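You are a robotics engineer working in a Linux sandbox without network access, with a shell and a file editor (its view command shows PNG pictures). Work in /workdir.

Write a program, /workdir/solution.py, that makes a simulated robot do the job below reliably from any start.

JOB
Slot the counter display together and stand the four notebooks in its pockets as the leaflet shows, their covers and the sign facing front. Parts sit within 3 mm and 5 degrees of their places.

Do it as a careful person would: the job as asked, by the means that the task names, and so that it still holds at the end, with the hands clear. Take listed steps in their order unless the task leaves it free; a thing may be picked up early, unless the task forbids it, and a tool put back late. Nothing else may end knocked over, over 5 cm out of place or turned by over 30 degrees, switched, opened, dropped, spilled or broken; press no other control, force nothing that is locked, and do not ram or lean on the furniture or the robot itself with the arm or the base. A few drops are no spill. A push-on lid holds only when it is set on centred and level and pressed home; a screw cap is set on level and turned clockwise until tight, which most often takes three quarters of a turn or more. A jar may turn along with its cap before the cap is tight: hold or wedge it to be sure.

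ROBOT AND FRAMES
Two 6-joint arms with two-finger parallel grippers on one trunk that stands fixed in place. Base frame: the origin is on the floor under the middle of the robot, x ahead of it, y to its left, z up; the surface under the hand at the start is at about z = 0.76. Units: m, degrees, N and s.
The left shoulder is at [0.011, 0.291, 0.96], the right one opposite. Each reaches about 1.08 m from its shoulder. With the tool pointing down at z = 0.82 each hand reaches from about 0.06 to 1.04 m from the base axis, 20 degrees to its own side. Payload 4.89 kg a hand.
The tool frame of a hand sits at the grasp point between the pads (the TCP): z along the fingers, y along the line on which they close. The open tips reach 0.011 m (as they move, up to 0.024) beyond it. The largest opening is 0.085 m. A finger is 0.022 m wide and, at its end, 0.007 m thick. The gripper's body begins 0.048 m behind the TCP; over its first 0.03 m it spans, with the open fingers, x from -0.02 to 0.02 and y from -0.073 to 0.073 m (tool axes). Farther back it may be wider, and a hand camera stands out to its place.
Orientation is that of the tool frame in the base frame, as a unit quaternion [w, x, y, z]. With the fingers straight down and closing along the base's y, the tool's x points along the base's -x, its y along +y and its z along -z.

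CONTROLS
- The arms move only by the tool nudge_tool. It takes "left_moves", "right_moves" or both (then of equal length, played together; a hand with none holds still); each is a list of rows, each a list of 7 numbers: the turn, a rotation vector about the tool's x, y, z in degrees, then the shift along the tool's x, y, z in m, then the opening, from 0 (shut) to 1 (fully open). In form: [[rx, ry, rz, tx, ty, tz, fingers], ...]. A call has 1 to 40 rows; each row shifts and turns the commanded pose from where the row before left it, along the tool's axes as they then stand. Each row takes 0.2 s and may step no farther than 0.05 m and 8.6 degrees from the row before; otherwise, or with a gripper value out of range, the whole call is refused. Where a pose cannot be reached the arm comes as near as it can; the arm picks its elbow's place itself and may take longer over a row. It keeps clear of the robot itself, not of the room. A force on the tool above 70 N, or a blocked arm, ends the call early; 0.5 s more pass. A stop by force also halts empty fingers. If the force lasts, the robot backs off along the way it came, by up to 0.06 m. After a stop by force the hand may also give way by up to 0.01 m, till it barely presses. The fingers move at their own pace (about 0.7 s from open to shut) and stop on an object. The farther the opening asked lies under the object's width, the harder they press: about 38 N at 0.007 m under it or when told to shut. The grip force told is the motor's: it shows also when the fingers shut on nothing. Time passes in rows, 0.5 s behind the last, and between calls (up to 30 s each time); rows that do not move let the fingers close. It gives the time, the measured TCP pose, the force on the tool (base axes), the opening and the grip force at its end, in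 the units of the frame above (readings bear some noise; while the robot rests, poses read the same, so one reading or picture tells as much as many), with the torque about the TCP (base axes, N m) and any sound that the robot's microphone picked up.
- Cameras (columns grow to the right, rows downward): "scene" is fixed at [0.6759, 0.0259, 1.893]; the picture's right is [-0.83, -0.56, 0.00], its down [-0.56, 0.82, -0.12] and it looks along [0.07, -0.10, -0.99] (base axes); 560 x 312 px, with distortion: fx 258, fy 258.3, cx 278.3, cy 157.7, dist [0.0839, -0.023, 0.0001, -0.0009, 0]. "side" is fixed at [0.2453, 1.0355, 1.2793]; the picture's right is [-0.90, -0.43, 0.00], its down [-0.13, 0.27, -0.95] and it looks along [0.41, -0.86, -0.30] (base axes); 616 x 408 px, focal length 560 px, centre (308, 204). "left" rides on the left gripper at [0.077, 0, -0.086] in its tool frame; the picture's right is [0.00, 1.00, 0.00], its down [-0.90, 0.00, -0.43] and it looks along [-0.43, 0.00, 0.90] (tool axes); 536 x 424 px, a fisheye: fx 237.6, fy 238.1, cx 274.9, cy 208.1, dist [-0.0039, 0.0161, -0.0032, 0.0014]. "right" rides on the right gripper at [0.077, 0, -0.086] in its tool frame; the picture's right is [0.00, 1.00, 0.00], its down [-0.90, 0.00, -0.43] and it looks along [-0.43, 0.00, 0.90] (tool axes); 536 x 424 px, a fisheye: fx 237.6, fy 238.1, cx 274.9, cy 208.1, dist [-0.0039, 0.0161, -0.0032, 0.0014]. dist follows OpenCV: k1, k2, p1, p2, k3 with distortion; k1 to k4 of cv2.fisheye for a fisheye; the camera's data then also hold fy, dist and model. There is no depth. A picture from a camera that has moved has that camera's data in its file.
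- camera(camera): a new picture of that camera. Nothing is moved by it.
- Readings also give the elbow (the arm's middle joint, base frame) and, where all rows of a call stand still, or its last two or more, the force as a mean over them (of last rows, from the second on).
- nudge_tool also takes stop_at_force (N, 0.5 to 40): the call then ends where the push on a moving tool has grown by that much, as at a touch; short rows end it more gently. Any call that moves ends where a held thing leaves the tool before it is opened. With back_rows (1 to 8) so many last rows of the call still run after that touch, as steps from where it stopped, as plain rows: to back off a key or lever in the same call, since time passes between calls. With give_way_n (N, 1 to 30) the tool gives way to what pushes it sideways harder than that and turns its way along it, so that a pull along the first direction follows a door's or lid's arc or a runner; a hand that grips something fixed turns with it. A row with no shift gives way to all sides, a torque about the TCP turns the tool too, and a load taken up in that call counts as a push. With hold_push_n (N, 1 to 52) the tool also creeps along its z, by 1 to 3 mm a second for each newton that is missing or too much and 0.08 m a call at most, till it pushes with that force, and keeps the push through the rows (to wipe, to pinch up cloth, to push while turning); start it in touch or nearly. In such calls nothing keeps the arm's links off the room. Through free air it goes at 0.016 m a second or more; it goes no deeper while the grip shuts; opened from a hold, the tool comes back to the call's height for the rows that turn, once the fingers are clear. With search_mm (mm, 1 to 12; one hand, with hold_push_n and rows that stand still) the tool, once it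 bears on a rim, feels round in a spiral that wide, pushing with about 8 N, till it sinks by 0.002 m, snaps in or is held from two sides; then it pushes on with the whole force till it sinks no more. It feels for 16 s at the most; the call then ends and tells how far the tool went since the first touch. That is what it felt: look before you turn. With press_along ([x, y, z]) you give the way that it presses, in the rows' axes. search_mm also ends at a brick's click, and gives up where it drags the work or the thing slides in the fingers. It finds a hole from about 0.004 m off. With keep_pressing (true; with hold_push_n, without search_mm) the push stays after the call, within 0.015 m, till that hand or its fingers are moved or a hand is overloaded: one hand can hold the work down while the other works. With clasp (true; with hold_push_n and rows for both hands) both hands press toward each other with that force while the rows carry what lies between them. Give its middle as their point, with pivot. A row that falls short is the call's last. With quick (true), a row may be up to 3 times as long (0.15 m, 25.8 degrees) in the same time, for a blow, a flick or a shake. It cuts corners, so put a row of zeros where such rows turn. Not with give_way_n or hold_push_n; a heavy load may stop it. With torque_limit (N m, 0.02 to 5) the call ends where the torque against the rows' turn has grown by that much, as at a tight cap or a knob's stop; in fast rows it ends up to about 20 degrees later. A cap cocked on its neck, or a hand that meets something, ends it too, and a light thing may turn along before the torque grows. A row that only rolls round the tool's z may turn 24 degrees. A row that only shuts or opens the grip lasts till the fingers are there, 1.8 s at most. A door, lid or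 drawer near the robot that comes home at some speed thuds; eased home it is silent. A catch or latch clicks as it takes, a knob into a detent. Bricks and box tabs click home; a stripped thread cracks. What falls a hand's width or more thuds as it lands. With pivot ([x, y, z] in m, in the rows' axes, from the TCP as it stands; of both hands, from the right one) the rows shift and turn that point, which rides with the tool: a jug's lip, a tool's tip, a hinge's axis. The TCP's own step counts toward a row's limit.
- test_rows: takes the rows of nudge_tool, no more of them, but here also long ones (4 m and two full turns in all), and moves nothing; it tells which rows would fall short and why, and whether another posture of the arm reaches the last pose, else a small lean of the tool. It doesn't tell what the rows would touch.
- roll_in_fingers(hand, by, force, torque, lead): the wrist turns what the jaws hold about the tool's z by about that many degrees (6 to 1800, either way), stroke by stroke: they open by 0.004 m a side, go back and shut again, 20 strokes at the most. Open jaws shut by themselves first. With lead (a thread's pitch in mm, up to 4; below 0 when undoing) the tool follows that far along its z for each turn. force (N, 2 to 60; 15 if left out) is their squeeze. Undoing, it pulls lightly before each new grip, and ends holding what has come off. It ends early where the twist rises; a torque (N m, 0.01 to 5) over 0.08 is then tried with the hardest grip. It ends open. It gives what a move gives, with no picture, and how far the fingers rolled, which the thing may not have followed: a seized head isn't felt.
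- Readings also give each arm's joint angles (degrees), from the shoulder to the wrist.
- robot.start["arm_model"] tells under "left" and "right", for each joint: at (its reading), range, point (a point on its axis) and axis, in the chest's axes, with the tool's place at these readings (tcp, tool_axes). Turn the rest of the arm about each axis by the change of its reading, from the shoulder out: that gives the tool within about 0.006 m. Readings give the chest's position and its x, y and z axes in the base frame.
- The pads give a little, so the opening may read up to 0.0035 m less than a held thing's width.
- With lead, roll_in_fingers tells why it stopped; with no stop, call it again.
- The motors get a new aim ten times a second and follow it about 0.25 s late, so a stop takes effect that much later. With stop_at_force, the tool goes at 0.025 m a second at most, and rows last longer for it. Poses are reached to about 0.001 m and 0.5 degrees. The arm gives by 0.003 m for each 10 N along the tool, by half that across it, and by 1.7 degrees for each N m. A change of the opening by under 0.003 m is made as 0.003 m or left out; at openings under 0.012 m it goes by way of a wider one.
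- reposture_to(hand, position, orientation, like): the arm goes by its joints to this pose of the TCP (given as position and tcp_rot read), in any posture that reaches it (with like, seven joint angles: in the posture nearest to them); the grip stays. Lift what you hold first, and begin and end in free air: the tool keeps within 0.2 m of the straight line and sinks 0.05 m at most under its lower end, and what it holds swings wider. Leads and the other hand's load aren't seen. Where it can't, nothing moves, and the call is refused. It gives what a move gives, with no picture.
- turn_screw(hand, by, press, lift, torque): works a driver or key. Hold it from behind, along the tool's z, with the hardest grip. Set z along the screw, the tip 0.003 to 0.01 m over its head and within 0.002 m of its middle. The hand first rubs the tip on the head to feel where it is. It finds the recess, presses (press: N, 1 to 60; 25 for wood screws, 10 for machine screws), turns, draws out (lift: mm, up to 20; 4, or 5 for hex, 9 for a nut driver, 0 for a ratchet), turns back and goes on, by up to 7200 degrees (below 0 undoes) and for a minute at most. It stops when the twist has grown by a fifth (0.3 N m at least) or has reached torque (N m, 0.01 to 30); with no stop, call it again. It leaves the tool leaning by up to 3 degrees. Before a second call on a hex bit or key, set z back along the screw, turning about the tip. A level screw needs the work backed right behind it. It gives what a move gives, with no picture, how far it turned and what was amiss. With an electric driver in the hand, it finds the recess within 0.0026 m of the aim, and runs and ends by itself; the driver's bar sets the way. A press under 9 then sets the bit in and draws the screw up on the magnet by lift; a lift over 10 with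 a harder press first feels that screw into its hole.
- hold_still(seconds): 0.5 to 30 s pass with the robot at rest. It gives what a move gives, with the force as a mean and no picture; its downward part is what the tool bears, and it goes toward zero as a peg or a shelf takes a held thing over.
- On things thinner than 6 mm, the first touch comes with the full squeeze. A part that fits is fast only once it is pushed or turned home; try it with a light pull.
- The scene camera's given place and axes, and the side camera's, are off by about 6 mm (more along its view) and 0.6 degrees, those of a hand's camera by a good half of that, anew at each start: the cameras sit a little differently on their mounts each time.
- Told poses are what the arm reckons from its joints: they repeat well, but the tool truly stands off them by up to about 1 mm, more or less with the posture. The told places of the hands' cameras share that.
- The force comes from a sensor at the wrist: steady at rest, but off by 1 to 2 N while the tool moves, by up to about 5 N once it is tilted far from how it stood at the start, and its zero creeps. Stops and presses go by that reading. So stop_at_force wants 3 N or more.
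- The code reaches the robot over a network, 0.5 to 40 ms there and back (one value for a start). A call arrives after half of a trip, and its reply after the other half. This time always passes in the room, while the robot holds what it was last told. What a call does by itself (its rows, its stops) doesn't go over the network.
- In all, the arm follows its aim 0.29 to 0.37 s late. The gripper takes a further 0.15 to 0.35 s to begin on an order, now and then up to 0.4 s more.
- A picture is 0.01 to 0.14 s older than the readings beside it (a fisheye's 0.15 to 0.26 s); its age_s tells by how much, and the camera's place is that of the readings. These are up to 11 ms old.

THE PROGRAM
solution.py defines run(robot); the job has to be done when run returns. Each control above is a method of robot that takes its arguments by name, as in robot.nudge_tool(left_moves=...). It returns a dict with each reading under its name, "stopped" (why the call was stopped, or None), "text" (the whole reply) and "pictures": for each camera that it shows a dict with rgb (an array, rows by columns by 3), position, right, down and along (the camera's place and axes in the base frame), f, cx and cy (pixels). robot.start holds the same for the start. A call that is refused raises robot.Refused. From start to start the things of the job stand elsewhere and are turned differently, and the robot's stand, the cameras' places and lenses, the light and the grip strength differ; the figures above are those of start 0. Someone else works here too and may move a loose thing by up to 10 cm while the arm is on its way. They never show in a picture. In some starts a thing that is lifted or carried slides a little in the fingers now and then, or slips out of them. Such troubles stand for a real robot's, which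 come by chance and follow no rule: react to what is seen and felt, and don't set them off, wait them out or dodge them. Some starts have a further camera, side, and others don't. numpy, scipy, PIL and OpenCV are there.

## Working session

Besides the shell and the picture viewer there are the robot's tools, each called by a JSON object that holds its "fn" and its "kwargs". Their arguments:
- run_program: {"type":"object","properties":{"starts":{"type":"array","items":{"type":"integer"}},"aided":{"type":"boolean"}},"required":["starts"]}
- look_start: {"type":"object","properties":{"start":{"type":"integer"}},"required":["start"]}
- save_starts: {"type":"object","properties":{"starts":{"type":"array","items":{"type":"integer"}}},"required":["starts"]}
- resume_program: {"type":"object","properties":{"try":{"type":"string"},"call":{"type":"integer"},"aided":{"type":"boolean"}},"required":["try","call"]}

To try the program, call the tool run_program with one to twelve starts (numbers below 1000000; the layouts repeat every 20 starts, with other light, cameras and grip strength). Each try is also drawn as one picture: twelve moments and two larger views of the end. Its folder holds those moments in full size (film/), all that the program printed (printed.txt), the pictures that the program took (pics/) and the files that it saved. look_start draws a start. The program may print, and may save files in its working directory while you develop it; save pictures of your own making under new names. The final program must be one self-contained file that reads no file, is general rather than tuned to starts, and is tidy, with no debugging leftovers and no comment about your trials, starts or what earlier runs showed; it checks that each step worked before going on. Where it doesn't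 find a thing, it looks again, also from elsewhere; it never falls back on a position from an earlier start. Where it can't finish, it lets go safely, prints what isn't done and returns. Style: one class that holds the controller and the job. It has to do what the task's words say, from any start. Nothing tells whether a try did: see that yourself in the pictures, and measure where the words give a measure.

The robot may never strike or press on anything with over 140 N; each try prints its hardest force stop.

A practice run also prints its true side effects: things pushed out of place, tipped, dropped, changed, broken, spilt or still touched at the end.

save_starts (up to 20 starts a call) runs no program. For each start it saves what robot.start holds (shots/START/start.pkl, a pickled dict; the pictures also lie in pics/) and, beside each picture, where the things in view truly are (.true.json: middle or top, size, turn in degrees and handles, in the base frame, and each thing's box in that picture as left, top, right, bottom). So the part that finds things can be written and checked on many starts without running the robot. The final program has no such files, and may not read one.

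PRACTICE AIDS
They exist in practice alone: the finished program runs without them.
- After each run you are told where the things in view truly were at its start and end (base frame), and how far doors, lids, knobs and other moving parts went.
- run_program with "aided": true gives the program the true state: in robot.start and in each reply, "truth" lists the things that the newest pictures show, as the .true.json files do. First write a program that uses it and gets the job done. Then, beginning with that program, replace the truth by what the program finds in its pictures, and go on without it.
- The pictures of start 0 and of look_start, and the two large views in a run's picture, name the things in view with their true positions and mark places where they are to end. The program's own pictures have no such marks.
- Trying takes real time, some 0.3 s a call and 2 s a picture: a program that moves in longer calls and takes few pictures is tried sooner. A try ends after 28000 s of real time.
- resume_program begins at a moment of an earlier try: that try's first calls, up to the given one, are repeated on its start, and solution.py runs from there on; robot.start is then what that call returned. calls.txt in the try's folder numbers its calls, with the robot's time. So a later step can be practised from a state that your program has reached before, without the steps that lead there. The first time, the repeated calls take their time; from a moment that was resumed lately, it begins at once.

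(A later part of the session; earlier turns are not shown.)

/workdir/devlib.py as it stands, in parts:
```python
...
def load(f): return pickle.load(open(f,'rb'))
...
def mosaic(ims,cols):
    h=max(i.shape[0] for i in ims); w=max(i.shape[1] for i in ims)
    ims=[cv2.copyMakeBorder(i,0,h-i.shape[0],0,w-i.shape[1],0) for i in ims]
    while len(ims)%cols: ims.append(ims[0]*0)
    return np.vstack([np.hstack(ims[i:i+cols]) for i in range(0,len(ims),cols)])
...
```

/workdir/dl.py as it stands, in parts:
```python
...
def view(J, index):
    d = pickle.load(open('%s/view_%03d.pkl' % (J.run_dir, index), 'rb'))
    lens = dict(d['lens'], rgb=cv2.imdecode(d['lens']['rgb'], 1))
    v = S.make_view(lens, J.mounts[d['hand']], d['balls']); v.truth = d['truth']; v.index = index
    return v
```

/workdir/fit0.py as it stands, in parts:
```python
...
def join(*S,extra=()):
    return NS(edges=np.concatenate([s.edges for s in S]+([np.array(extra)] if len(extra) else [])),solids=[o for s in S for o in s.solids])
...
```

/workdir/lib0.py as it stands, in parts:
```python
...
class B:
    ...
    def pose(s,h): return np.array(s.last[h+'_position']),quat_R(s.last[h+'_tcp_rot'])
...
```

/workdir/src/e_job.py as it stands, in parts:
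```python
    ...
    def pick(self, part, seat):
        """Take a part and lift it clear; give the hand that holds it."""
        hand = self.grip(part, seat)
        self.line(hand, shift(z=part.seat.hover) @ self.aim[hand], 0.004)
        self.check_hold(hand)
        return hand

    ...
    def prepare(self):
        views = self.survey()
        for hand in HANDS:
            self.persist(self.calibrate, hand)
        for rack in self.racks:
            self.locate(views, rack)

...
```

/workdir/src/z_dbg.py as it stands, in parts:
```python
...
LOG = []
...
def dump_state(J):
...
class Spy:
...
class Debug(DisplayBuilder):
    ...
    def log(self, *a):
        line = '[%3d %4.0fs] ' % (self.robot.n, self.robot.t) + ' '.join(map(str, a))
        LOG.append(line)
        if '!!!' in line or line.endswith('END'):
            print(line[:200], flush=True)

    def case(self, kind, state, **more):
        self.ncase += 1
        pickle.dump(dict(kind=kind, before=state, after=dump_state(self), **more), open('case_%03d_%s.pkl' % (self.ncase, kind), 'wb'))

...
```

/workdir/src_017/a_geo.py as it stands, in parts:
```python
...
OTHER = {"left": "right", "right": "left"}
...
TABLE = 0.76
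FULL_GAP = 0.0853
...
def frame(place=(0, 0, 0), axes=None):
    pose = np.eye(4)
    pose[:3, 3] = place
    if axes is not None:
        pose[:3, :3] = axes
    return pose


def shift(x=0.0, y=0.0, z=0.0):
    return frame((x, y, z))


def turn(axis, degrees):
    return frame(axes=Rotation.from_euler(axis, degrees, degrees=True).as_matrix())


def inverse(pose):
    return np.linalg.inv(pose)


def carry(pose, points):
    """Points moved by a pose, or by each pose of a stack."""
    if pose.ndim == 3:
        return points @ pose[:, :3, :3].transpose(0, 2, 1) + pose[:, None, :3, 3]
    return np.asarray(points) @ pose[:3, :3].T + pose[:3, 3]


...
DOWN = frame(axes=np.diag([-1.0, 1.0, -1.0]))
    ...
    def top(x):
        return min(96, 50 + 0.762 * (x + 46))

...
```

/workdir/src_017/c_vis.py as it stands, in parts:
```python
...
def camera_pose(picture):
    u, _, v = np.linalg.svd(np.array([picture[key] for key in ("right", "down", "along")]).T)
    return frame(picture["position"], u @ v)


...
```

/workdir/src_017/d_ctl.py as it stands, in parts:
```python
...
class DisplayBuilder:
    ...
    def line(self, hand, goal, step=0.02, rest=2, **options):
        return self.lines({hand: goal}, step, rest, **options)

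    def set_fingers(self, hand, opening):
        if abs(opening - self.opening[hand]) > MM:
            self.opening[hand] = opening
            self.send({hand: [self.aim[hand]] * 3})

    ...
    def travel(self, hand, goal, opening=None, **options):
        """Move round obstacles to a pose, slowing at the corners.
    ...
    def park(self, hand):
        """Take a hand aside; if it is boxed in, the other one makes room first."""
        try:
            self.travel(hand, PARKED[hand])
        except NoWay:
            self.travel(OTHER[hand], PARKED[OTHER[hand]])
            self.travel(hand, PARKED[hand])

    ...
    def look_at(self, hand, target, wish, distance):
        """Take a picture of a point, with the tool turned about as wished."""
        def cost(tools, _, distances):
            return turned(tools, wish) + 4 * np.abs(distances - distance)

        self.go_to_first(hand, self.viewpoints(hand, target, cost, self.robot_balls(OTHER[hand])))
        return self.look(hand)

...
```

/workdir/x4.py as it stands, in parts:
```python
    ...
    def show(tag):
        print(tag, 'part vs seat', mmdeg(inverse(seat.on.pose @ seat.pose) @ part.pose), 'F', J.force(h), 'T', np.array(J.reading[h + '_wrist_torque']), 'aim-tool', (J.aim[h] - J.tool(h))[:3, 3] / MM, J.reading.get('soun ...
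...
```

```bash
cd /workdir && cat src/z_dbg.py build.py dl.py ed.py t_plan.py; ls; cat x21.py
```

```text
# ================================================================ DEBUG APPENDIX (not in the final program)
import os, pickle, sys, time, traceback
np.set_printoptions(precision=2, suppress=True, linewidth=200)
LOG = []


def all_bodies(J):
    return [J.base] + J.racks + J.parts


def all_seats(J):
    return [s for r in J.racks for s in r.seats] + [p.home for p in J.parts]


def dump_state(J):
    B, S = all_bodies(J), all_seats(J)
    idx = lambda L, x: next((i for i, y in enumerate(L) if y is x), None)
    return dict(bodies=[dict(pose=b.pose.copy(), on=idx(B, b.on), seat=idx(S, getattr(b, 'seat', None)), done=getattr(b, 'done', None)) for b in B],
                used=[idx(B, b) for b in J.bodies], table=J.table, aim=dict(J.aim), opening=dict(J.opening),
                held={h: v and dict(vars(v), part=idx(B, v.part)) for h, v in J.held.items()},
                mounts={h: m.pose.copy() for h, m in J.mounts.items()},
                reading={k: v for k, v in J.reading.items() if k not in ('pictures', 'truth')})


def load_state(J, d):
    B, S = all_bodies(J), all_seats(J)
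    for b, e in zip(B, d['bodies']):
        b.pose, b.on = e['pose'].copy(), None if e['on'] is None else B[e['on']]
        if e['done'] is not None:
            b.seat, b.done = None if e['seat'] is None else S[e['seat']], e['done']
    J.bodies = [B[i] for i in d['used']]
    J.table, J.aim, J.opening, J.reading = d['table'], dict(d['aim']), dict(d['opening']), d['reading']
    J.held = {h: v and Record(**dict(v, part=B[v['part']])) for h, v in d['held'].items()}
    for h in HANDS:
        J.mounts[h].pose = d['mounts'][h].copy()


def yaw_of(pose):
    return np.degrees(np.arctan2(pose[1, 0], pose[0, 0]))


def mmdeg(pose):
    s = to_step(pose)
    return '%s %s' % (s[:3] / MM, s[3:] / DEG)


class Spy:
    def __init__(self, robot):
        self.robot, self.start, self.Refused, self.n, self.truth, self.t = robot, robot.start, robot.Refused, 0, None, 0
        self.known = {}

    def __getattr__(self, name):
        def call(**k):
            r = getattr(self.robot, name)(**k)
            self.n += 1
            self.t = r.get('time', self.t)
            if r.get('truth'):
                self.truth = r['truth']
                for t in self.truth:
                    if 'holder' in t['name'] or 'base' in t['name']:
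                        old = self.known.get(t['name'], t)
                        if np.linalg.norm(np.subtract(t['centre'], old['centre'])) > 0.0035 or abs(t['yaw'] - old['yaw']) > 1.5:
                            LOG.append('[%3d %4.0fs] ### MOVED %s %s %s -> %s %s' % (self.n, self.t, t['name'], old['centre'], old['yaw'], t['centre'], t['yaw']))
                            print(LOG[-1])
                    self.known[t['name']] = t
            return r
        return call


class Debug(DisplayBuilder):
    depth, npic, ncase = 0, 0, 0

    def log(self, *a):
        line = '[%3d %4.0fs] ' % (self.robot.n, self.robot.t) + ' '.join(map(str, a))
        LOG.append(line)
        if '!!!' in line or line.endswith('END'):
            print(line[:200], flush=True)

    def case(self, kind, state, **more):
        self.ncase += 1
        pickle.dump(dict(kind=kind, before=state, after=dump_state(self), **more), open('case_%03d_%s.pkl' % (self.ncase, kind), 'wb'))

    def look(self, hand):
        view = super().look(hand)
        self.npic += 1
        view.index = self.npic
        lens = dict(view.lens, rgb=cv2.imencode('.png', view.lens['rgb'])[1])
        pickle.dump(dict(lens=lens, hand=hand, balls=view.balls, truth=self.robot.truth), open('view_%03d.pkl' % self.npic, 'wb'))
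        return view

    def send(self, paths, **options):
        r = super().send(paths, **options)
        for hand, poses in paths.items():
            e = inverse(poses[-1]) @ self.tool(hand)
            d, a = apart(poses[-1], self.tool(hand))
            lines = [l for l in self.reading['text'].split('\n') if l.split(':')[0] not in self.reading and l.strip()]
            if (r and not (options.get('stop_at_force') and 'changed by' in r and (self.held[hand] or not self.opening[hand]))) or (not r and (d > 2.5 * MM or a > 0.8)) or lines:
                self.log('  send', hand, len(poses), {k: v for k, v in options.items() if k != 'press_along'}, 'err', mmdeg(e), 'F', self.force(hand), 'gap %.1f' % (self.gap(hand) / MM), (r or '')[:110], [l[:200] for l in lines if not r or r not in l])
        return r

    def versus(self, body):
        if not self.robot.truth:
            return ''
        key = body.name.replace('rack', 'holder').split()
        c = carry(body.pose, (body.shape.low + body.shape.high) / 2)
        T = [t for t in self.robot.truth if key[-1] in t['name'] and (key[0] in t['name'] or key[-1] == 'cheek') and ('holder' in t['name']) == ('holder' in key)]
        if not T:
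            return ''
        t = min(T, key=lambda t: np.linalg.norm(c - t['centre']))
        return 'vs truth %s yaw %.1f tilt %s' % ((c - t['centre']) / MM, (yaw_of(body.pose) - t['yaw'] + 45) % 90 - 45, t.get('tilt'))

    def find(self, views, body, near=None):
        s = dump_state(self)
        r = super().find(views, body, near)
        self.case('find', s, views=[v.index for v in views], body=body.name, near=near)
        self.log('find', body.name, 'score %.2f' % r, body.pose[:3, 3] / MM, '%.1f' % yaw_of(body.pose), self.versus(body), 'case', self.ncase)
        return r

    def locate(self, views, body):
        s, p = dump_state(self), body.pose
        r = super().locate(views, body)
        self.case('locate', s, views=[v.index for v in views], body=body.name)
        m = family(body, self.bodies)
        self.log('locate', body.name, r, 'agree', agreement(views, m, self.bodies, np.eye(4)[None])[:, 0], 'sup', np.array([b.support for b in m]), 'moved', mmdeg(inverse(p) @ body.pose), self.versus(body), 'case', self.ncase)
        return r

    def calibrate(self, hand):
        s, n = dump_state(self), self.npic
        try:
            super().calibrate(hand)
        finally:
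            self.case('calibrate', s, views=list(range(n + 1, self.npic + 1)), hand=hand)
            self.log('calibrate', hand, mmdeg(self.mounts[hand].pose), 'base', self.base.pose[:3, 3] / MM, 'sup %.2f' % self.base.support, self.versus(self.base), 'case', self.ncase)

    def measure_hold(self, hand, seat):
        s, n, hold = dump_state(self), self.npic, self.held[hand]
        p, b = hold.pose, seat.on.pose
        try:
            super().measure_hold(hand, seat)
        finally:
            self.case('hold', s, views=list(range(n + 1, self.npic + 1)), hand=hand, seat=[i for i, x in enumerate(all_seats(self)) if x is seat][0])
            part = hold.part
            self.log('hold', part.name, 'vs seat', mmdeg(inverse(seat.on.pose @ seat.pose) @ part.pose), '| in hand', mmdeg(inverse(p) @ hold.pose), '| holder', mmdeg(inverse(b) @ seat.on.pose), 'sup %.2f %.2f' % (part.support, seat.on.support), 'case', self.ncase)

    def lower(self, hand, seat, level, force):
        f, part = self.force(hand), self.held[hand].part
        super().lower(hand, seat, level, force)
        self.log('lower', force, 'vs seat', mmdeg(inverse(seat.on.pose @ seat.pose) @ part.pose), 'dF', self.force(hand) - f)

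    def pressing_way(self, hand, part, corner, rise):
        w = super().pressing_way(hand, part, corner, rise)
        joints, ease = solve_joints(self.arms[hand], w)
        self.log('way', hand, part.name, 'z', w[2][:3, 2], 'y', w[2][:3, 1], 'tip', carry(inverse(self.base.pose) @ w[2], (0, 0, finger_tip(0))) / MM, 'room', self.clearances(hand, joints, 0.0, self.robot_balls(OTHER[hand]), part).min(1) / MM)
        return w

    def press(self, tools, force):
        r = super().press(tools, force)
        self.log('press', force, r, *['%s %.1f d %s F %s' % (h, (inverse(t) @ self.tool(h))[2, 3] / t[2, 2] / MM, (self.tool(h) - t)[:2, 3] / MM, self.force(h)) for h, t in tools.items()], (self.reading['stopped'] or '')[:34])
        return r

    def seated(self, views, part):
        s = dump_state(self)
        r = super().seated(views, part)
        self.case('seated', s, views=[v.index for v in views], body=part.name)
        self.log('seated', part.name, r, mmdeg(inverse(part.seat.on.pose @ part.seat.pose) @ part.pose), 'sup %.2f' % part.support, self.versus(part), 'case', self.ncase)
        return r

    def finals(self, word):
        self.robot.camera(camera='scene')
        T = self.robot.truth or []
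        T = T + [t for k, t in self.robot.known.items() if all(u['name'] != k for u in T)]
        B = [t for t in T if t['name'] == 'display base']
        for p in self.parts if B else []:
            home = shift(*B[0]['centre'][:2], TABLE) @ turn('z', B[0]['yaw'] + 90) @ p.home.pose
            c = carry(home, (p.shape.low + p.shape.high) / 2)
            t = min(T, key=lambda t: np.linalg.norm(c - t['centre']) + (p.name.split()[-1] not in t['name']))
            self.log(word, p.name, (t['centre'] - c) / MM, 'tilt', t.get('tilt'), t['foot_top_z'])

    def settle(self):
        pickle.dump(dump_state(self), open('state_%03d.pkl' % self.robot.n, 'wb'))
        self.log('=== SETTLE')
        self.finals('before')
        super().settle()

    def get_past(self, hand, seat):
        r = super().get_past(hand, seat)
        self.log('!!! get_past', r)
        return r

    def grip(self, part, seat):
        hand = super().grip(part, seat)
        g = self.held[hand].grasp
        self.log('grip', hand, 'x %d z %d lean %d flip %d' % (g[0, 3] / MM, (g[2, 3] - part.shape.high[2]) / MM, round(np.degrees(np.arctan2(g[0, 2], -g[2, 2]))), g[1, 1] < 0), 'gap %.1f force %s' % (self.gap(hand) / MM, self.reading[hand + '_grasp_force']))
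        return hand

    def move(self, part, seat):
        pickle.dump(dump_state(self), open('state_%03d.pkl' % self.robot.n, 'wb'))
        plan = self.plan_grasp(part, seat)
        g = getattr(plan, 'grasp', np.eye(4))
        self.log('=== MOVE', part.name, 'to', seat.on.name, getattr(plan, 'hand', None), 'x %d z %d lean %d flip %d cost %.2f' % (g[0, 3] / MM, (g[2, 3] - part.shape.high[2]) / MM, round(np.degrees(np.arctan2(g[0, 2], -g[2, 2]))), g[1, 1] < 0, plan.cost))
        try:
            return super().move(part, seat)
        except Exception as e:
            self.log('!!! FAIL', repr(e))
            raise


def guarded(J):
    try:
        J.work()
    except Exception:
        J.log(traceback.format_exc())
    pickle.dump(dump_state(J), open('state_end.pkl', 'wb'))
    try:
        J.finals('final')
    except Exception:
        print(traceback.format_exc())
    J.log('END')
    sys.stdout.flush()
    open('log.txt', 'w').write('\n'.join(LOG) + '\n')


def run(robot):
    pickle.dump({k: v for k, v in robot.start.items()}, open('start.pkl', 'wb'))
    guarded(Debug(Spy(robot)))


def resumed(robot, run, state):
    start = pickle.load(open('/workdir/runs/%s/start.pkl' % run, 'rb'))
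    spy = Spy(robot)
    spy.start = start
    J = Debug(spy)
    pickle.dump(start, open('start.pkl', 'wb'))
    d = pickle.load(open('/workdir/runs/%s/%s' % (run, state), 'rb'))
    load_state(J, d.get('after', d))
    if state.startswith('state_') and state[6:9].isdigit():
        spy.n = int(state[6:9])
    return J
import sys,glob,pickle,os
core=''.join(open(f).read() for f in sorted(glob.glob('/workdir/src/[a-y]_*.py')))
if len(sys.argv)>1 and sys.argv[1]=='final': out=core
else:
    out=core+open('/workdir/src/z_dbg.py').read()
    if len(sys.argv)>1 and sys.argv[1]=='resume':
        run=os.path.basename(sorted(glob.glob('/workdir/runs/%s*'%sys.argv[2]))[-1])
        out+='\n\ndef run(robot):\n    J = resumed(robot, %r, %r)\n    J.prepare = lambda: None\n    guarded(J)\n'%(run,'state_%03d.pkl'%int(sys.argv[3]))
        print(run)
    elif len(sys.argv)>1: out+='\n\n'+open(sys.argv[1]).read()
compile(out,'solution.py','exec'); open('/workdir/solution.py','w').write(out); print(len(out.splitlines()),'lines')
import sys, pickle, glob, numpy as np, cv2, importlib.util
spec = importlib.util.spec_from_file_location('sol', '/workdir/solution.py'); S = importlib.util.module_from_spec(spec); spec.loader.exec_module(S)
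def load(prefix, state='state_end.pkl'):
    run = sorted(glob.glob('/workdir/runs/%s' % prefix) or glob.glob('/workdir/runs/%s*' % prefix))[-1]
    class R: pass
    r = R(); r.start = pickle.load(open(run + '/start.pkl', 'rb')); r.Refused = KeyError; r.n = r.t = 0; r.truth = None
    J = S.Debug(r); J.run_dir = run
    d = pickle.load(open(run + '/' + state, 'rb'))
    S.load_state(J, d.get('before', d))
    return J, d
def view(J, index):
    d = pickle.load(open('%s/view_%03d.pkl' % (J.run_dir, index), 'rb'))
    lens = dict(d['lens'], rgb=cv2.imdecode(d['lens']['rgb'], 1))
    v = S.make_view(lens, J.mounts[d['hand']], d['balls']); v.truth = d['truth']; v.index = index
    return v
def sub(f,*pairs):
    s=open(f).read()
    for a,b in pairs:
        assert s.count(a)==1,(s.count(a),a)
        s=s.replace(a,b)
    open(f,'w').write(s)
def cut(f,start,end,new):
    s=open(f).read(); i=s.index(start); j=s.index(end,i) if end else len(s)
    open(f,'w').write(s[:i]+new+s[j:])
A,B,C,D,E,Z=['/workdir/src/'+n for n in ('a_geo.py','b_robot.py','c_vis.py','d_ctl.py','e_job.py','z_dbg.py')]
import time,sys,glob
exec(''.join(open(f).read() for f in sorted(glob.glob('src/[a-e]_*.py')))+open('devlib.py').read())
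class Fake:
    Refused=KeyError
    """kinematic stand-in"""
    def __init__(s,d): s.start=d; s.state=dict(d); s.rows=0; s.calls=0; s.J=None; s.minease=99; s.minroom=1
    def nudge_tool(s,**k):
        s.calls+=1; J=s.J
        for h in HANDS:
            if h+'_moves' in k:
                T=J.aim[h].copy()
                for r in k[h+'_moves']:
                    assert np.linalg.norm(r[:3])<8.6 and np.linalg.norm(r[3:6])<0.05,r
                    T=T@to_pose(np.r_[r[3:6],np.array(r[:3])*DEG]); s.rows+=1
                    q,e=solve_joints(J.arms[h],T[None]); s.minease=min(s.minease,e[0])
                s.state[h+'_position']=T[:3,3]; s.state[h+'_tcp_rot']=np.roll(Rotation.from_matrix(T[:3,:3]).as_quat(),1)
                a=np.array(s.state[h+'_joint angles'],float); a[J.arms[h].used]=q[0]/DEG; s.state[h+'_joint angles']=a
                s.state[h+'_finger_gap']=max(r[6]*FULL_GAP,s.thick)
        s.state['stopped']=None
        return dict(s.state)
class Blind(DisplayBuilder):
    def look(s,h): return Record()
    def locate(s,v,b): return True
    def measure_hold(s,h,seat):
        o=OTHER[h]; s.vague=vagueness(s.imagine(o,s.tool(o)),s.held[h].part,s.bodies); s.seen=sum(seen_edges(s.imagine(o,s.tool(o)),b,s.bodies)[3].sum() for b in family(seat.on,s.bodies))
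    def seated(s,v,p): return True
    def lower(s,h,seat,level,force): super().lower(h,seat,max(level,0),force)
    def press(s,tools,force): s.lines(tools); s.pr=''.join('%d'%np.degrees(np.arccos(-t[2,2]))+'°' for t in tools.values()); return 0
    def release(s,h,seat): s.robot.thick=0; super().release(h,seat)
    def pick(s,p,seat): s.robot.thick=p.thickness; return super().pick(p,seat)
def setup(i,cls=DisplayBuilder):
    d=load(f'shots/{i}/start.pkl'); F=Fake(d); J=cls(F); F.J=J; F.thick=0; R=true_racks(i)
    J.bodies=[J.base]+J.racks+J.parts
    for b in [J.base]+J.racks: relocate(b,R[b.name],J.bodies)
    return J
def desc(p,pl):
    g=pl.grasp
    return '%s%d,%d/%d%s c%.1f'%(pl.hand[0].upper(),g[0,3]/MM,(g[2,3]-p.shape.high[2])/MM,round(np.degrees(np.arctan2(g[0,2],-g[2,2]))),'f' if g[1,1]<0 else '',pl.cost)
if __name__=='__main__':
  for i in (map(int,sys.argv[1:]) if len(sys.argv)>1 else range(20)):
    t=time.time(); J=setup(i,Blind); out=''
    try:
        for h in HANDS: J.line(h,shift(0.58,0.24*SIDE[h],1.15)@DOWN)
        for h in HANDS: J.park(h)
        for p in J.parts:
            d=J.plan_detour(p)
            if d.mover: out+=' [%s %s]'%(d.mover.name,desc(d.mover,J.plan_grasp(d.mover,d.seat))); J.move(d.mover,d.seat)
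            out+=' '+desc(p,J.plan_grasp(p,p.home))+'|'
            J.move(p,p.home); out+=J.pr if p.home.corners else ''
        for p in J.panels[2::-1]: J.press_home(p); out+=' '+J.pr
        for h in HANDS: J.park(h)
    except (RuntimeError,LookupError) as ex: out+=' FAIL %s %s'%(p.name,ex)
    print(i,J.base.pose[:2,3],out,'calls',J.robot.calls,'rows',J.robot.rows,'ease %.0f'%J.robot.minease,'%.0fs'%(time.time()-t))
bench.py
build.py
cal0.py
devlib.py
dl.py
ed.py
faces.png
fit0.py
kin0.py
lib0.py
mount9.pkl
pics
recheck.py
rect0.py
replay.py
runs
shots
show.py
solution.py
src
src_013
src_015
src_017
start0
t_cal.py
t_col.py
t_col2.py
t_find.py
t_ik.py
t_nb.py
t_p2.py
t_p3.py
t_p4.py
t_plan.py
t_press.py
t_way.py
track.py
v
vis0.py
x1.py
x2.py
x20.py
x21.py
x22.py
x3.py
x4.py
zoom.py
def poll(J, word, near, cam='right'):
    J.robot.camera(camera=cam)
    T = [t for t in J.robot.truth if word in t['name'] and 'holder' not in t['name']]
    t = min(T, key=lambda t: np.linalg.norm(np.subtract(t['centre'], near)))
    J.log('truth', t)
    return t

def run(robot):
    J = resumed(robot, '015_start1', 'state_047.pkl')
    try:
        hand = 'right'
        part = J.parts[0]
        J.bodies = [b for b in J.bodies if b is not part]
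        J.opening[hand] = 0
        J.line(hand, shift(z=0.12) @ J.aim[hand])
        c = np.array([0.836, -0.24, 0.762])
        J.look_at(hand, c, DOWN, 0.25)
        t = poll(J, 'cheek', c)
        for gap, force, move in ((0, 5, shift(0.03, 0)), (0, 12, shift(-0.03, 0)), (0.05, 6, shift(0.0, 0.03)), (0.05, 6, turn('z', 30)), (0.05, 15, turn('z', -30))):
            c = np.array(t['centre'])
            tool = frame(c + (0, 0, 0.002 + finger_tip(gap))) @ DOWN
            J.travel(hand, shift(z=0.02) @ tool, gap)
            r = J.line(hand, shift(z=-0.02) @ tool, 0.003, 0, stop_at_force=3)
            J.log('touch', mmdeg(inverse(tool) @ J.tool(hand)), J.force(hand), r)
            J.send(hand, [J.aim[hand]] * 5, hold_push_n=force)
            J.log('push', mmdeg(inverse(tool) @ J.tool(hand)), J.force(hand), J.gap(hand), J.reading['text'][-400:])
            p = frame(J.aim[hand][:3, 3])
            J.line(hand, p @ move @ inverse(p) @ J.aim[hand], 0.005, hold_push_n=force)
            J.log('drag', gap, force, mmdeg(move), '->', mmdeg(inverse(tool) @ J.tool(hand)), J.force(hand), J.reading[hand + '_wrist_torque'], J.gap(hand))
            J.line(hand, shift(z=0.04) @ J.aim[hand], 0.01)
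            t = poll(J, 'cheek', c)
    except Exception:
        J.log(traceback.format_exc())
    print('\n'.join(l[:600] for l in LOG))
```

View /workdir/start0/pics/000_scene.png

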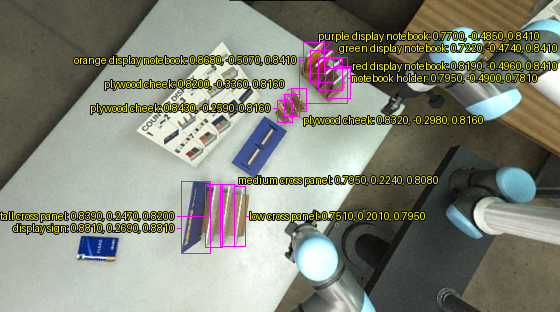

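View /workdir/start0/pics/000_side.png

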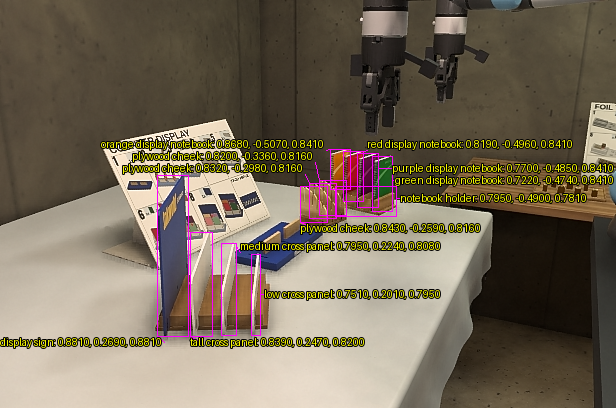

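```bash
cd /workdir && ls runs | tr '\n' ' '; echo; ls shots/1 shots/1/pics; cat devlib.py | head -60; cat shots/1/pics/*scene.true.json | head -c 2500
```

```text
002_start9 003_start9 004_start9 005_start9 006_start9 007_start9 008_start9 009_start9 010_start9 011_start9 012_start9 013_start0 013_start2 013_start5 013_start8 014_start8 015_start1 015_start10 015_start11 015_start12 015_start3 015_start4 015_start6 015_start7 016_start1 017_start10 017_start13 017_start14 017_start15 017_start16 017_start4 017_start6 017_start7 018_start4 019_start4 020_start17 020_start18 020_start19 020_start4 020_start6 020_start7 
shots/1:
pics
start.pkl

shots/1/pics:
000_left.json
000_left.png
000_left.true.json
000_right.json
000_right.png
000_right.true.json
000_scene.json
000_scene.png
000_scene.true.json
000_side.json
000_side.png
000_side.true.json
import glob,json,pickle
def load(f): return pickle.load(open(f,'rb'))
def truth(i):
    T={}
    for f in glob.glob(f'/workdir/shots/{i}/pics/*.true.json'):
        for t in json.load(open(f))['things']: T[(t['name'],tuple(t['centre']))]=t
    return list(T.values())
BASES={0:(0.85,-0.08),2:(0.80,-0.08),9:(0.75,-0.03),10:(0.8,0.02),12:(0.75,0.07)}
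def true_racks(i):
    T=truth(i); g=lambda w:[t for t in T if w in t['name']]
    b=g('base'); b=b[0]['centre'][:2] if b else BASES[i]
    out={'base':frame((*b,TABLE))}
    def rack(c,yaw): return frame((c[0],c[1],TABLE))@turn('z',yaw)
    ch=sorted(g('plywood cheek'),key=lambda t:t['centre'][1]); d=np.subtract(ch[2]['centre'],ch[0]['centre'])
    out['cheek rack']=rack(ch[1]['centre'],np.degrees(np.arctan2(d[1],d[0]))-90)
    a,c=np.array(g('low')[0]['centre']),np.array(g('tall')[0]['centre']); d=c-a
    out['panel rack']=rack(a+0.75*d,np.degrees(np.arctan2(d[1],d[0]))-90)
    a,c=np.array(g('green')[0]['centre']),np.array(g('orange')[0]['centre']); d=c-a
    out['notebook rack']=rack(a+0.5*d,np.degrees(np.arctan2(d[1],d[0]))-90)
    return out
def mosaic(ims,cols):
    h=max(i.shape[0] for i in ims); w=max(i.shape[1] for i in ims)
    ims=[cv2.copyMakeBorder(i,0,h-i.shape[0],0,w-i.shape[1],0) for i in ims]
    while len(ims)%cols: ims.append(ims[0]*0)
    return np.vstack([np.hstack(ims[i:i+cols]) for i in range(0,len(ims),cols)])
np.set_printoptions(precision=2,suppress=True,linewidth=170)
{"time_s": 0.0, "things": [{"name": "plywood cheek", "centre": [0.716, -0.226, 0.816], "size": [0.004, 0.092, 0.096], "yaw": -121.0, "tilt": 0, "foot_top_z": [0.768, 0.864], "box": [285, 183, 311, 200]}, {"name": "plywood cheek", "centre": [0.695, -0.26, 0.816], "size": [0.004, 0.092, 0.096], "yaw": -121.0, "tilt": 0, "foot_top_z": [0.768, 0.864], "box": [291, 193, 317, 211]}, {"name": "plywood cheek", "centre": [0.674, -0.294, 0.816], "size": [0.004, 0.092, 0.096], "yaw": -121.0, "tilt": 0, "foot_top_z": [0.768, 0.864], "box": [296, 204, 323, 221]}, {"name": "low cross panel", "centre": [0.63, 0.297, 0.795], "size": [0.236, 0.004, 0.055], "yaw": -91.0, "tilt": 0, "foot_top_z": [0.768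, 0.823], "box": [174, 143, 193, 158]}, {"name": "medium cross panel", "centre": [0.68, 0.296, 0.808], "size": [0.236, 0.004, 0.08], "yaw": -91.0, "tilt": 0, "foot_top_z": [0.768, 0.848], "box": [153, 110, 202, 148]}, {"name": "tall cross panel", "centre": [0.73, 0.295, 0.82], "size": [0.236, 0.004, 0.105], "yaw": -91.0, "tilt": 0, "foot_top_z": [0.768, 0.873], "box": [153, 94, 210, 138]}, {"name": "display sign", "centre": [0.777, 0.294, 0.881], "size": [0.236, 0.004, 0.225], "yaw": -91.0, "tilt": 2, "foot_top_z": [0.768, 0.993], "box": [148, 64, 218, 128]}, {"name": "green display notebook", "centre": [0.739, -0.404, 0.841], "size": [0.094, 0.007, 0.146], "yaw": -107.0, "tilt": 0, "foot_top_z": [0.768, 0.914], "box": [335, 197, 364, 227]}, {"name": "purple display notebook", "centre": [0.787, -0.419, 0.841], "size": [0.094, 0.007, 0.146], "yaw": -107.0, "tilt": 0, "foot_top_z": [0.768, 0.914], "box": [346, 187, 375, 218]}, {"name": "red display notebook", "centre": [0.834, -0.434, 0.841], "size": [0.094, 0.007, 0.146], "yaw": -107.0, "tilt": 0, "foot_top_z": [0.768, 0.914], "box": [356, 178, 388, 208]}, {"name": "orange display notebook", "centre": [0.882, -0.449, 0.841], "size": [0.094, 0.007, 0.146], "yaw": -107.0, "tilt": 0, "foot_top_z": [0.768, 0.914], "box": [367, 168, 399, 198]}, {"name": "display base", "centre": [0.75, -0.03, 0.785], "size": [0.25, 0.12, 0.05], "yaw": -90.0, "tilt": 0, "foot_top_z": [0.76, 0.81], "box": [221, 131, 294, 191]}, {"name": "panel holder", "centre": [0.705, 0.295, 0.775], "size": [0.17, 0.198, 0.03], "yaw": -91.0, "tilt": 0, "foot_top_z": [0.76, 0.79], "box": [161, 100, 215, 155]}, {"name": "cheek holder", "centre": [0.695, -0.26, 0.773], "size": [0.128, 0.07, 0.026], "yaw": -121.0, "tilt": 0, "foot_top_z": [0.76, 0.786], "box": [285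, 186
```

```bash
cd /workdir && cat > t_top.py <<'EOF'
import glob
exec(''.join(open(f).read() for f in sorted(glob.glob('src/[a-c]_*.py')))+open('devlib.py').read())
ims=[]
for i in range(20):
    d=load(f'shots/{i}/start.pkl'); p=d['pictures']['scene']
    xs=np.arange(1.3,0.2,-0.004); ys=np.arange(0.8,-0.8,-0.004)
    P=np.stack([*np.meshgrid(xs,ys,indexing='ij'),np.full((len(xs),len(ys)),0.76)],-1).reshape(-1,3)
    L=carry(inverse(camera_pose(p)),P)
    K=np.array([[p['f'],0,p['cx']],[0,p.get('fy',p['f']),p['cy']],[0,0,1]])
    uv=cv2.projectPoints(L,np.zeros(3),np.zeros(3),K,np.array(p.get('dist',[0]*5),float))[0].reshape(len(xs),len(ys),2).astype(np.float32)
    im=cv2.remap(p['rgb'][...,::-1].copy(),uv[...,0],uv[...,1],cv2.INTER_LINEAR)
    for x in (0.4,0.5,0.6):
        r=int((1.3-x)/0.004); im[r,::4]=(0,0,255)
    cv2.putText(im,str(i),(3,15),0,0.5,(0,255,255),1)
    ims.append(im)
cv2.imwrite('v/top.png',mosaic(ims,4))
EOF
python3 t_top.py
```

```text
(no output)
```

View /workdir/v/top.png

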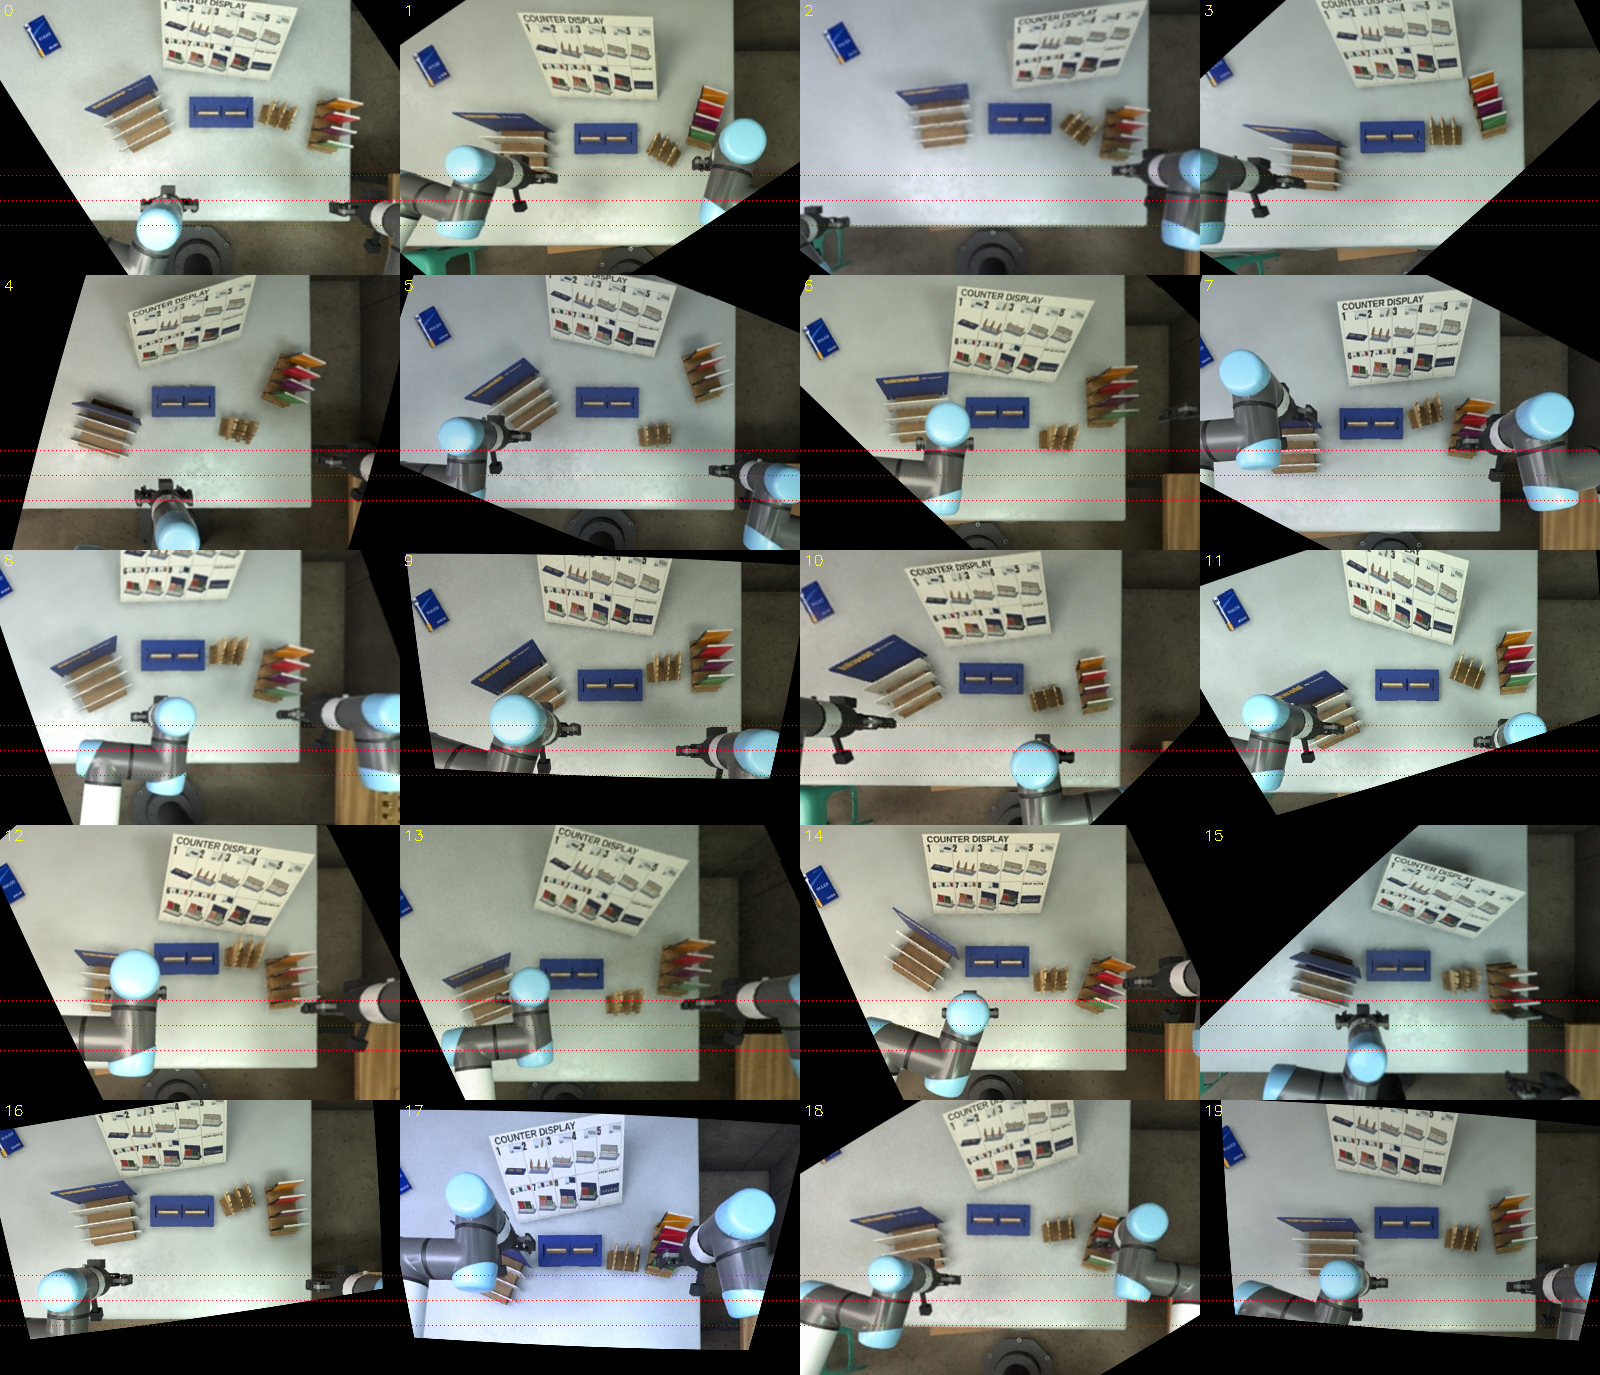

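```bash
cd /workdir && cat > x23.py <<'EOF'
def survey_drop(J, part, spot):
    J.bodies = [b for b in J.bodies if b is not part]
    s, n = dump_state(J), J.npic
    for hand, yaw, lean in (('right', 0, 15), ('right', 80, -15), ('left', -80, -15), ('left', 0, -25)):
        J.park(OTHER[hand])
        J.look_at(hand, np.r_[spot[:2], TABLE + 0.05], turn('z', yaw) @ turn('y', lean) @ DOWN, 0.34)
    J.case('trace', s, views=list(range(n + 1, J.npic + 1)), body=part.name, spot=spot)
    J.log('case', J.ncase, [t for t in J.robot.truth if part.name.split()[-1] in t['name'] and 'holder' not in t['name']])
    pickle.dump(dump_state(J), open('state_%03d.pkl' % J.robot.n, 'wb'))

def run(robot):
    pickle.dump({k: v for k, v in robot.start.items()}, open('start.pkl', 'wb'))
    J = Debug(Spy(robot))
    try:
        J.prepare()
        P = {p.name: p for p in J.parts}
        for name, x, y, yaw, tilt in (('green notebook', -0.24, -0.08, 10, 20), ('purple notebook', -0.24, -0.36, -10, -20), ('left cheek', 0.09, 0.0, 10, 15),
                                      ('low panel', -0.14, 0.06, 0, 15), ('medium panel', -0.3, 0.25, 10, -20)):
            part = P[name]
            hand = J.pick(part, part.home)
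            goal = J.base.pose @ shift(x, y, 0.06) @ turn('z', yaw) @ frame(axes=part.home.pose[:3, :3]) @ turn('x', tilt)
            J.travel(hand, goal @ inverse(J.held[hand].pose))
            J.held[hand] = None
            J.set_fingers(hand, FULL_GAP)
            J.line(hand, shift(z=0.1) @ J.aim[hand])
            survey_drop(J, part, goal[:3, 3])
    except Exception:
        J.log(traceback.format_exc())
    open('log.txt', 'w').write('\n'.join(LOG) + '\n')
    print('\n'.join(l[:600] for l in LOG if 'case' in l[:20] or 'Trace' in l))
EOF
python3 build.py x23.py
```

```text
1888 lines
```

{"fn": "run_program", "kwargs": {"starts": [9,14], "aided": true}}

```text
start 9: the program ran to its end; ended at 411 s after 159 calls; force stops 0; side effects: none; picture: runs/021_start9/film.png
truly, at the start (base frame, m): plywood cheek middle [0.8, -0.2, 0.816], turned -85.0 degrees; plywood cheek middle [0.803, -0.239, 0.816], turned -85.0 degrees; plywood cheek middle [0.806, -0.279, 0.816], turned -85.0 degrees; low cross panel middle [0.657, 0.229, 0.795], turned -56.0 degrees; medium cross panel middle [0.698, 0.257, 0.808], turned -56.0 degrees; tall cross panel middle [0.739, 0.285, 0.82], turned -56.0 degrees; display sign middle [0.778, 0.312, 0.881], turned -56.0 degrees; green display notebook middle [0.749, -0.399, 0.841], turned -88.0 degrees; purple display notebook middle [0.799, -0.397, 0.841], turned -88.0 degrees; red display notebook middle [0.848, -0.395, 0.841], turned -88.0 degrees; orange display notebook middle [0.898, -0.393, 0.841], turned -88.0 degrees; panel holder middle [0.719, 0.271, 0.775], turned -56.0 degrees
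truly, at the end (base frame, m): plywood cheek middle [0.897, -0.084, 0.762], turned -107.0 degrees; plywood cheek middle [0.803, -0.24, 0.816], turned -85.0 degrees; plywood cheek middle [0.806, -0.28, 0.816], turned -85.0 degrees; low cross panel middle [0.578, 0.027, 0.762], turned -87.0 degrees; medium cross panel middle [0.498, 0.221, 0.764], turned -80.0 degrees; tall cross panel middle [0.739, 0.285, 0.82], turned -56.0 degrees; display sign middle [0.778, 0.312, 0.881], turned -56.0 degrees; green display notebook middle [0.436, -0.151, 0.764], turned -68.0 degrees; purple display notebook middle [0.598, -0.406, 0.764], turned -100.0 degrees; red display notebook middle [0.848, -0.395, 0.841], turned -88.0 degrees; orange display notebook middle [0.898, -0.393, 0.841], turned -88.0 degrees
 [0.094, 0.007, 0.146], 'yaw': -68.0, 'tilt': 90, 'foot_top_z': [0.76, 0.767]}, {'name': 'purple display notebook', 'centre': [0.799, -0.397, 0.841], 'size': [0.094, 0.007, 0.146], 'yaw': -88.0, 'tilt': 0, 'foot_top_z': [0.768, 0.914]}, {'name': 'red display notebook', 'centre': [0.848, -0.395, 0.841], 'size': [0.094, 0.007, 0.146], 'yaw': -88.0, 'tilt': 0, 'foot_top_z': [0.768, 0.914]}, {'name': 'orange display notebook', 'centre': [0.898, -0.393, 0.841], 'size': [0.094, 0.007, 0.146], 'yaw': -88.
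[ 85  214s] case 15 [{'name': 'green display notebook', 'centre': [0.436, -0.151, 0.764], 'size': [0.094, 0.007, 0.146], 'yaw': -68.0, 'tilt': 90, 'foot_top_z': [0.76, 0.767]}, {'name': 'purple display notebook', 'centre': [0.598, -0.406, 0.764], 'size': [0.094, 0.007, 0.146], 'yaw': -100.0, 'tilt': 90, 'foot_top_z': [0.76, 0.767]}, {'name': 'red display notebook', 'centre': [0.848, -0.395, 0.841], 'size': [0.094, 0.007, 0.146], 'yaw': -88.0, 'tilt': 0, 'foot_top_z': [0.768, 0.914]}, {'name': 'orange display notebook', 'centre': [0.898, -0.393, 0.841], 'size': [0.094, 0.007, 0.146], 'yaw': -88
[111  282s] case 18 [{'name': 'plywood cheek', 'centre': [0.897, -0.084, 0.762], 'size': [0.004, 0.092, 0.096], 'yaw': -107.0, 'tilt': 90, 'foot_top_z': [0.76, 0.764]}, {'name': 'plywood cheek', 'centre': [0.803, -0.24, 0.816], 'size': [0.004, 0.092, 0.096], 'yaw': -85.0, 'tilt': 0, 'foot_top_z': [0.768, 0.864]}, {'name': 'plywood cheek', 'centre': [0.806, -0.28, 0.816], 'size': [0.004, 0.092, 0.096], 'yaw': -85.0, 'tilt': 0, 'foot_top_z': [0.768, 0.864]}]
[134  344s] case 21 [{'name': 'low cross panel', 'centre': [0.578, 0.027, 0.762], 'size': [0.236, 0.004, 0.055], 'yaw': -87.0, 'tilt': 90, 'foot_top_z': [0.76, 0.764]}, {'name': 'medium cross panel', 'centre': [0.698, 0.257, 0.808], 'size': [0.236, 0.004, 0.08], 'yaw': -56.0, 'tilt': 0, 'foot_top_z': [0.768, 0.848]}, {'name': 'tall cross panel', 'centre': [0.739, 0.285, 0.82], 'size': [0.236, 0.004, 0.105], 'yaw': -56.0, 'tilt': 0, 'foot_top_z': [0.768, 0.873]}]
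[159  411s] case 24 [{'name': 'low cross panel', 'centre': [0.578, 0.027, 0.762], 'size': [0.236, 0.004, 0.055], 'yaw': -87.0, 'tilt': 90, 'foot_top_z': [0.76, 0.764]}, {'name': 'medium cross panel', 'centre': [0.498, 0.221, 0.764], 'size': [0.236, 0.004, 0.08], 'yaw': -80.0, 'tilt': 89, 'foot_top_z': [0.76, 0.769]}, {'name': 'tall cross panel', 'centre': [0.739, 0.285, 0.82], 'size': [0.236, 0.004, 0.105], 'yaw': -56.0, 'tilt': 0, 'foot_top_z': [0.768, 0.873]}]

start 14: the program ran to its end; ended at 422 s after 156 calls; force stops 0; side effects: none; picture: runs/021_start14/film.png
truly, at the start (base frame, m): plywood cheek middle [0.669, -0.15, 0.816], turned -87.0 degrees; plywood cheek middle [0.671, -0.19, 0.816], turned -87.0 degrees; plywood cheek middle [0.673, -0.23, 0.816], turned -87.0 degrees; low cross panel middle [0.696, 0.349, 0.795], turned -123.0 degrees; medium cross panel middle [0.738, 0.322, 0.808], turned -123.0 degrees; tall cross panel middle [0.78, 0.295, 0.82], turned -123.0 degrees; display sign middle [0.82, 0.269, 0.881], turned -123.0 degrees; green display notebook middle [0.585, -0.343, 0.841], turned -112.0 degrees; purple display notebook middle [0.631, -0.362, 0.841], turned -112.0 degrees; red display notebook middle [0.678, -0.38, 0.841], turned -112.0 degrees; orange display notebook middle [0.724, -0.399, 0.841], turned -112.0 degrees; notebook holder middle [0.655, -0.371, 0.781], turned -112.0 degrees; cheek holder middle [0.671, -0.19, 0.773], turned -87.0 degrees; display base middle [0.75, 0.02, 0.785], turned -90.0 degrees; panel holder middle [0.759, 0.308, 0.775], turned -123.0 degrees
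truly, at the end (base frame, m): plywood cheek middle [0.885, 0.075, 0.762], turned -71.0 degrees; plywood cheek middle [0.671, -0.19, 0.816], turned -88.0 degrees; plywood cheek middle [0.673, -0.23, 0.816], turned -88.0 degrees; low cross panel middle [0.553, 0.079, 0.762], turned -90.0 degrees; medium cross panel middle [0.511, 0.289, 0.764], turned -75.0 degrees; tall cross panel middle [0.78, 0.295, 0.82], turned -123.0 degrees; display sign middle [0.82, 0.269, 0.881], turned -123.0 degrees; green display notebook middle [0.421, -0.07, 0.764], turned -84.0 degrees; purple display notebook middle [0.574, -0.353, 0.807], turned -104.0 degrees; red display notebook middle [0.678, -0.38, 0.841], turned -112.0 degrees; orange display notebook middle [0.724, -0.399, 0.841], turned -112.0 degrees; notebook holder middle [0.655, -0.371, 0.781], turned -112.0 degrees; cheek holder middle [0.671, -0.19, 0.773], turned -88.0 degrees
 [0.094, 0.007, 0.146], 'yaw': -84.0, 'tilt': 90, 'foot_top_z': [0.76, 0.767]}, {'name': 'purple display notebook', 'centre': [0.631, -0.362, 0.841], 'size': [0.094, 0.007, 0.146], 'yaw': -112.0, 'tilt': 0, 'foot_top_z': [0.768, 0.914]}, {'name': 'red display notebook', 'centre': [0.678, -0.38, 0.841], 'size': [0.094, 0.007, 0.146], 'yaw': -112.0, 'tilt': 0, 'foot_top_z': [0.768, 0.914]}, {'name': 'orange display notebook', 'centre': [0.724, -0.399, 0.841], 'size': [0.094, 0.007, 0.146], 'yaw': -112
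[ 81  210s] case 15 [{'name': 'green display notebook', 'centre': [0.421, -0.07, 0.764], 'size': [0.094, 0.007, 0.146], 'yaw': -84.0, 'tilt': 90, 'foot_top_z': [0.76, 0.767]}, {'name': 'purple display notebook', 'centre': [0.574, -0.353, 0.807], 'size': [0.094, 0.007, 0.146], 'yaw': -104.0, 'tilt': 90, 'foot_top_z': [0.803, 0.81]}, {'name': 'red display notebook', 'centre': [0.678, -0.38, 0.841], 'size': [0.094, 0.007, 0.146], 'yaw': -112.0, 'tilt': 0, 'foot_top_z': [0.768, 0.914]}, {'name': 'orange display notebook', 'centre': [0.724, -0.399, 0.841], 'size': [0.094, 0.007, 0.146], 'yaw': -112
[105  275s] case 18 [{'name': 'plywood cheek', 'centre': [0.885, 0.075, 0.762], 'size': [0.004, 0.092, 0.096], 'yaw': -71.0, 'tilt': 90, 'foot_top_z': [0.76, 0.764]}, {'name': 'plywood cheek', 'centre': [0.671, -0.19, 0.816], 'size': [0.004, 0.092, 0.096], 'yaw': -88.0, 'tilt': 0, 'foot_top_z': [0.768, 0.864]}, {'name': 'plywood cheek', 'centre': [0.673, -0.23, 0.816], 'size': [0.004, 0.092, 0.096], 'yaw': -88.0, 'tilt': 0, 'foot_top_z': [0.768, 0.864]}]
[130  348s] case 21 [{'name': 'low cross panel', 'centre': [0.553, 0.079, 0.762], 'size': [0.236, 0.004, 0.055], 'yaw': -90.0, 'tilt': 90, 'foot_top_z': [0.76, 0.764]}, {'name': 'medium cross panel', 'centre': [0.738, 0.322, 0.808], 'size': [0.236, 0.004, 0.08], 'yaw': -123.0, 'tilt': 0, 'foot_top_z': [0.768, 0.848]}, {'name': 'tall cross panel', 'centre': [0.78, 0.295, 0.82], 'size': [0.236, 0.004, 0.105], 'yaw': -123.0, 'tilt': 0, 'foot_top_z': [0.768, 0.873]}]
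[156  422s] case 24 [{'name': 'low cross panel', 'centre': [0.553, 0.079, 0.762], 'size': [0.236, 0.004, 0.055], 'yaw': -90.0, 'tilt': 90, 'foot_top_z': [0.76, 0.764]}, {'name': 'medium cross panel', 'centre': [0.511, 0.289, 0.764], 'size': [0.236, 0.004, 0.08], 'yaw': -75.0, 'tilt': 90, 'foot_top_z': [0.76, 0.768]}, {'name': 'tall cross panel', 'centre': [0.78, 0.295, 0.82], 'size': [0.236, 0.004, 0.105], 'yaw': -123.0, 'tilt': 0, 'foot_top_z': [0.768, 0.873]}]
```

```bash
cd /workdir && cat > t_show.py <<'EOF'
from dl import *
exec(open('devlib.py').read().split('def mosaic')[1].join(['def mosaic','']))
run=sys.argv[1]; ims=[]
for c in sys.argv[2:]:
    J,d=load(run,'case_%03d_trace.pkl'%int(c))
    for i in d['views'][:4]:
        ims.append(view(J,i).lens['rgb'][...,::-1])
cv2.imwrite('v/show.png',mosaic(ims,4))
EOF
python3 t_show.py 021_start9 15 18 24
```

```text
(no output)
```

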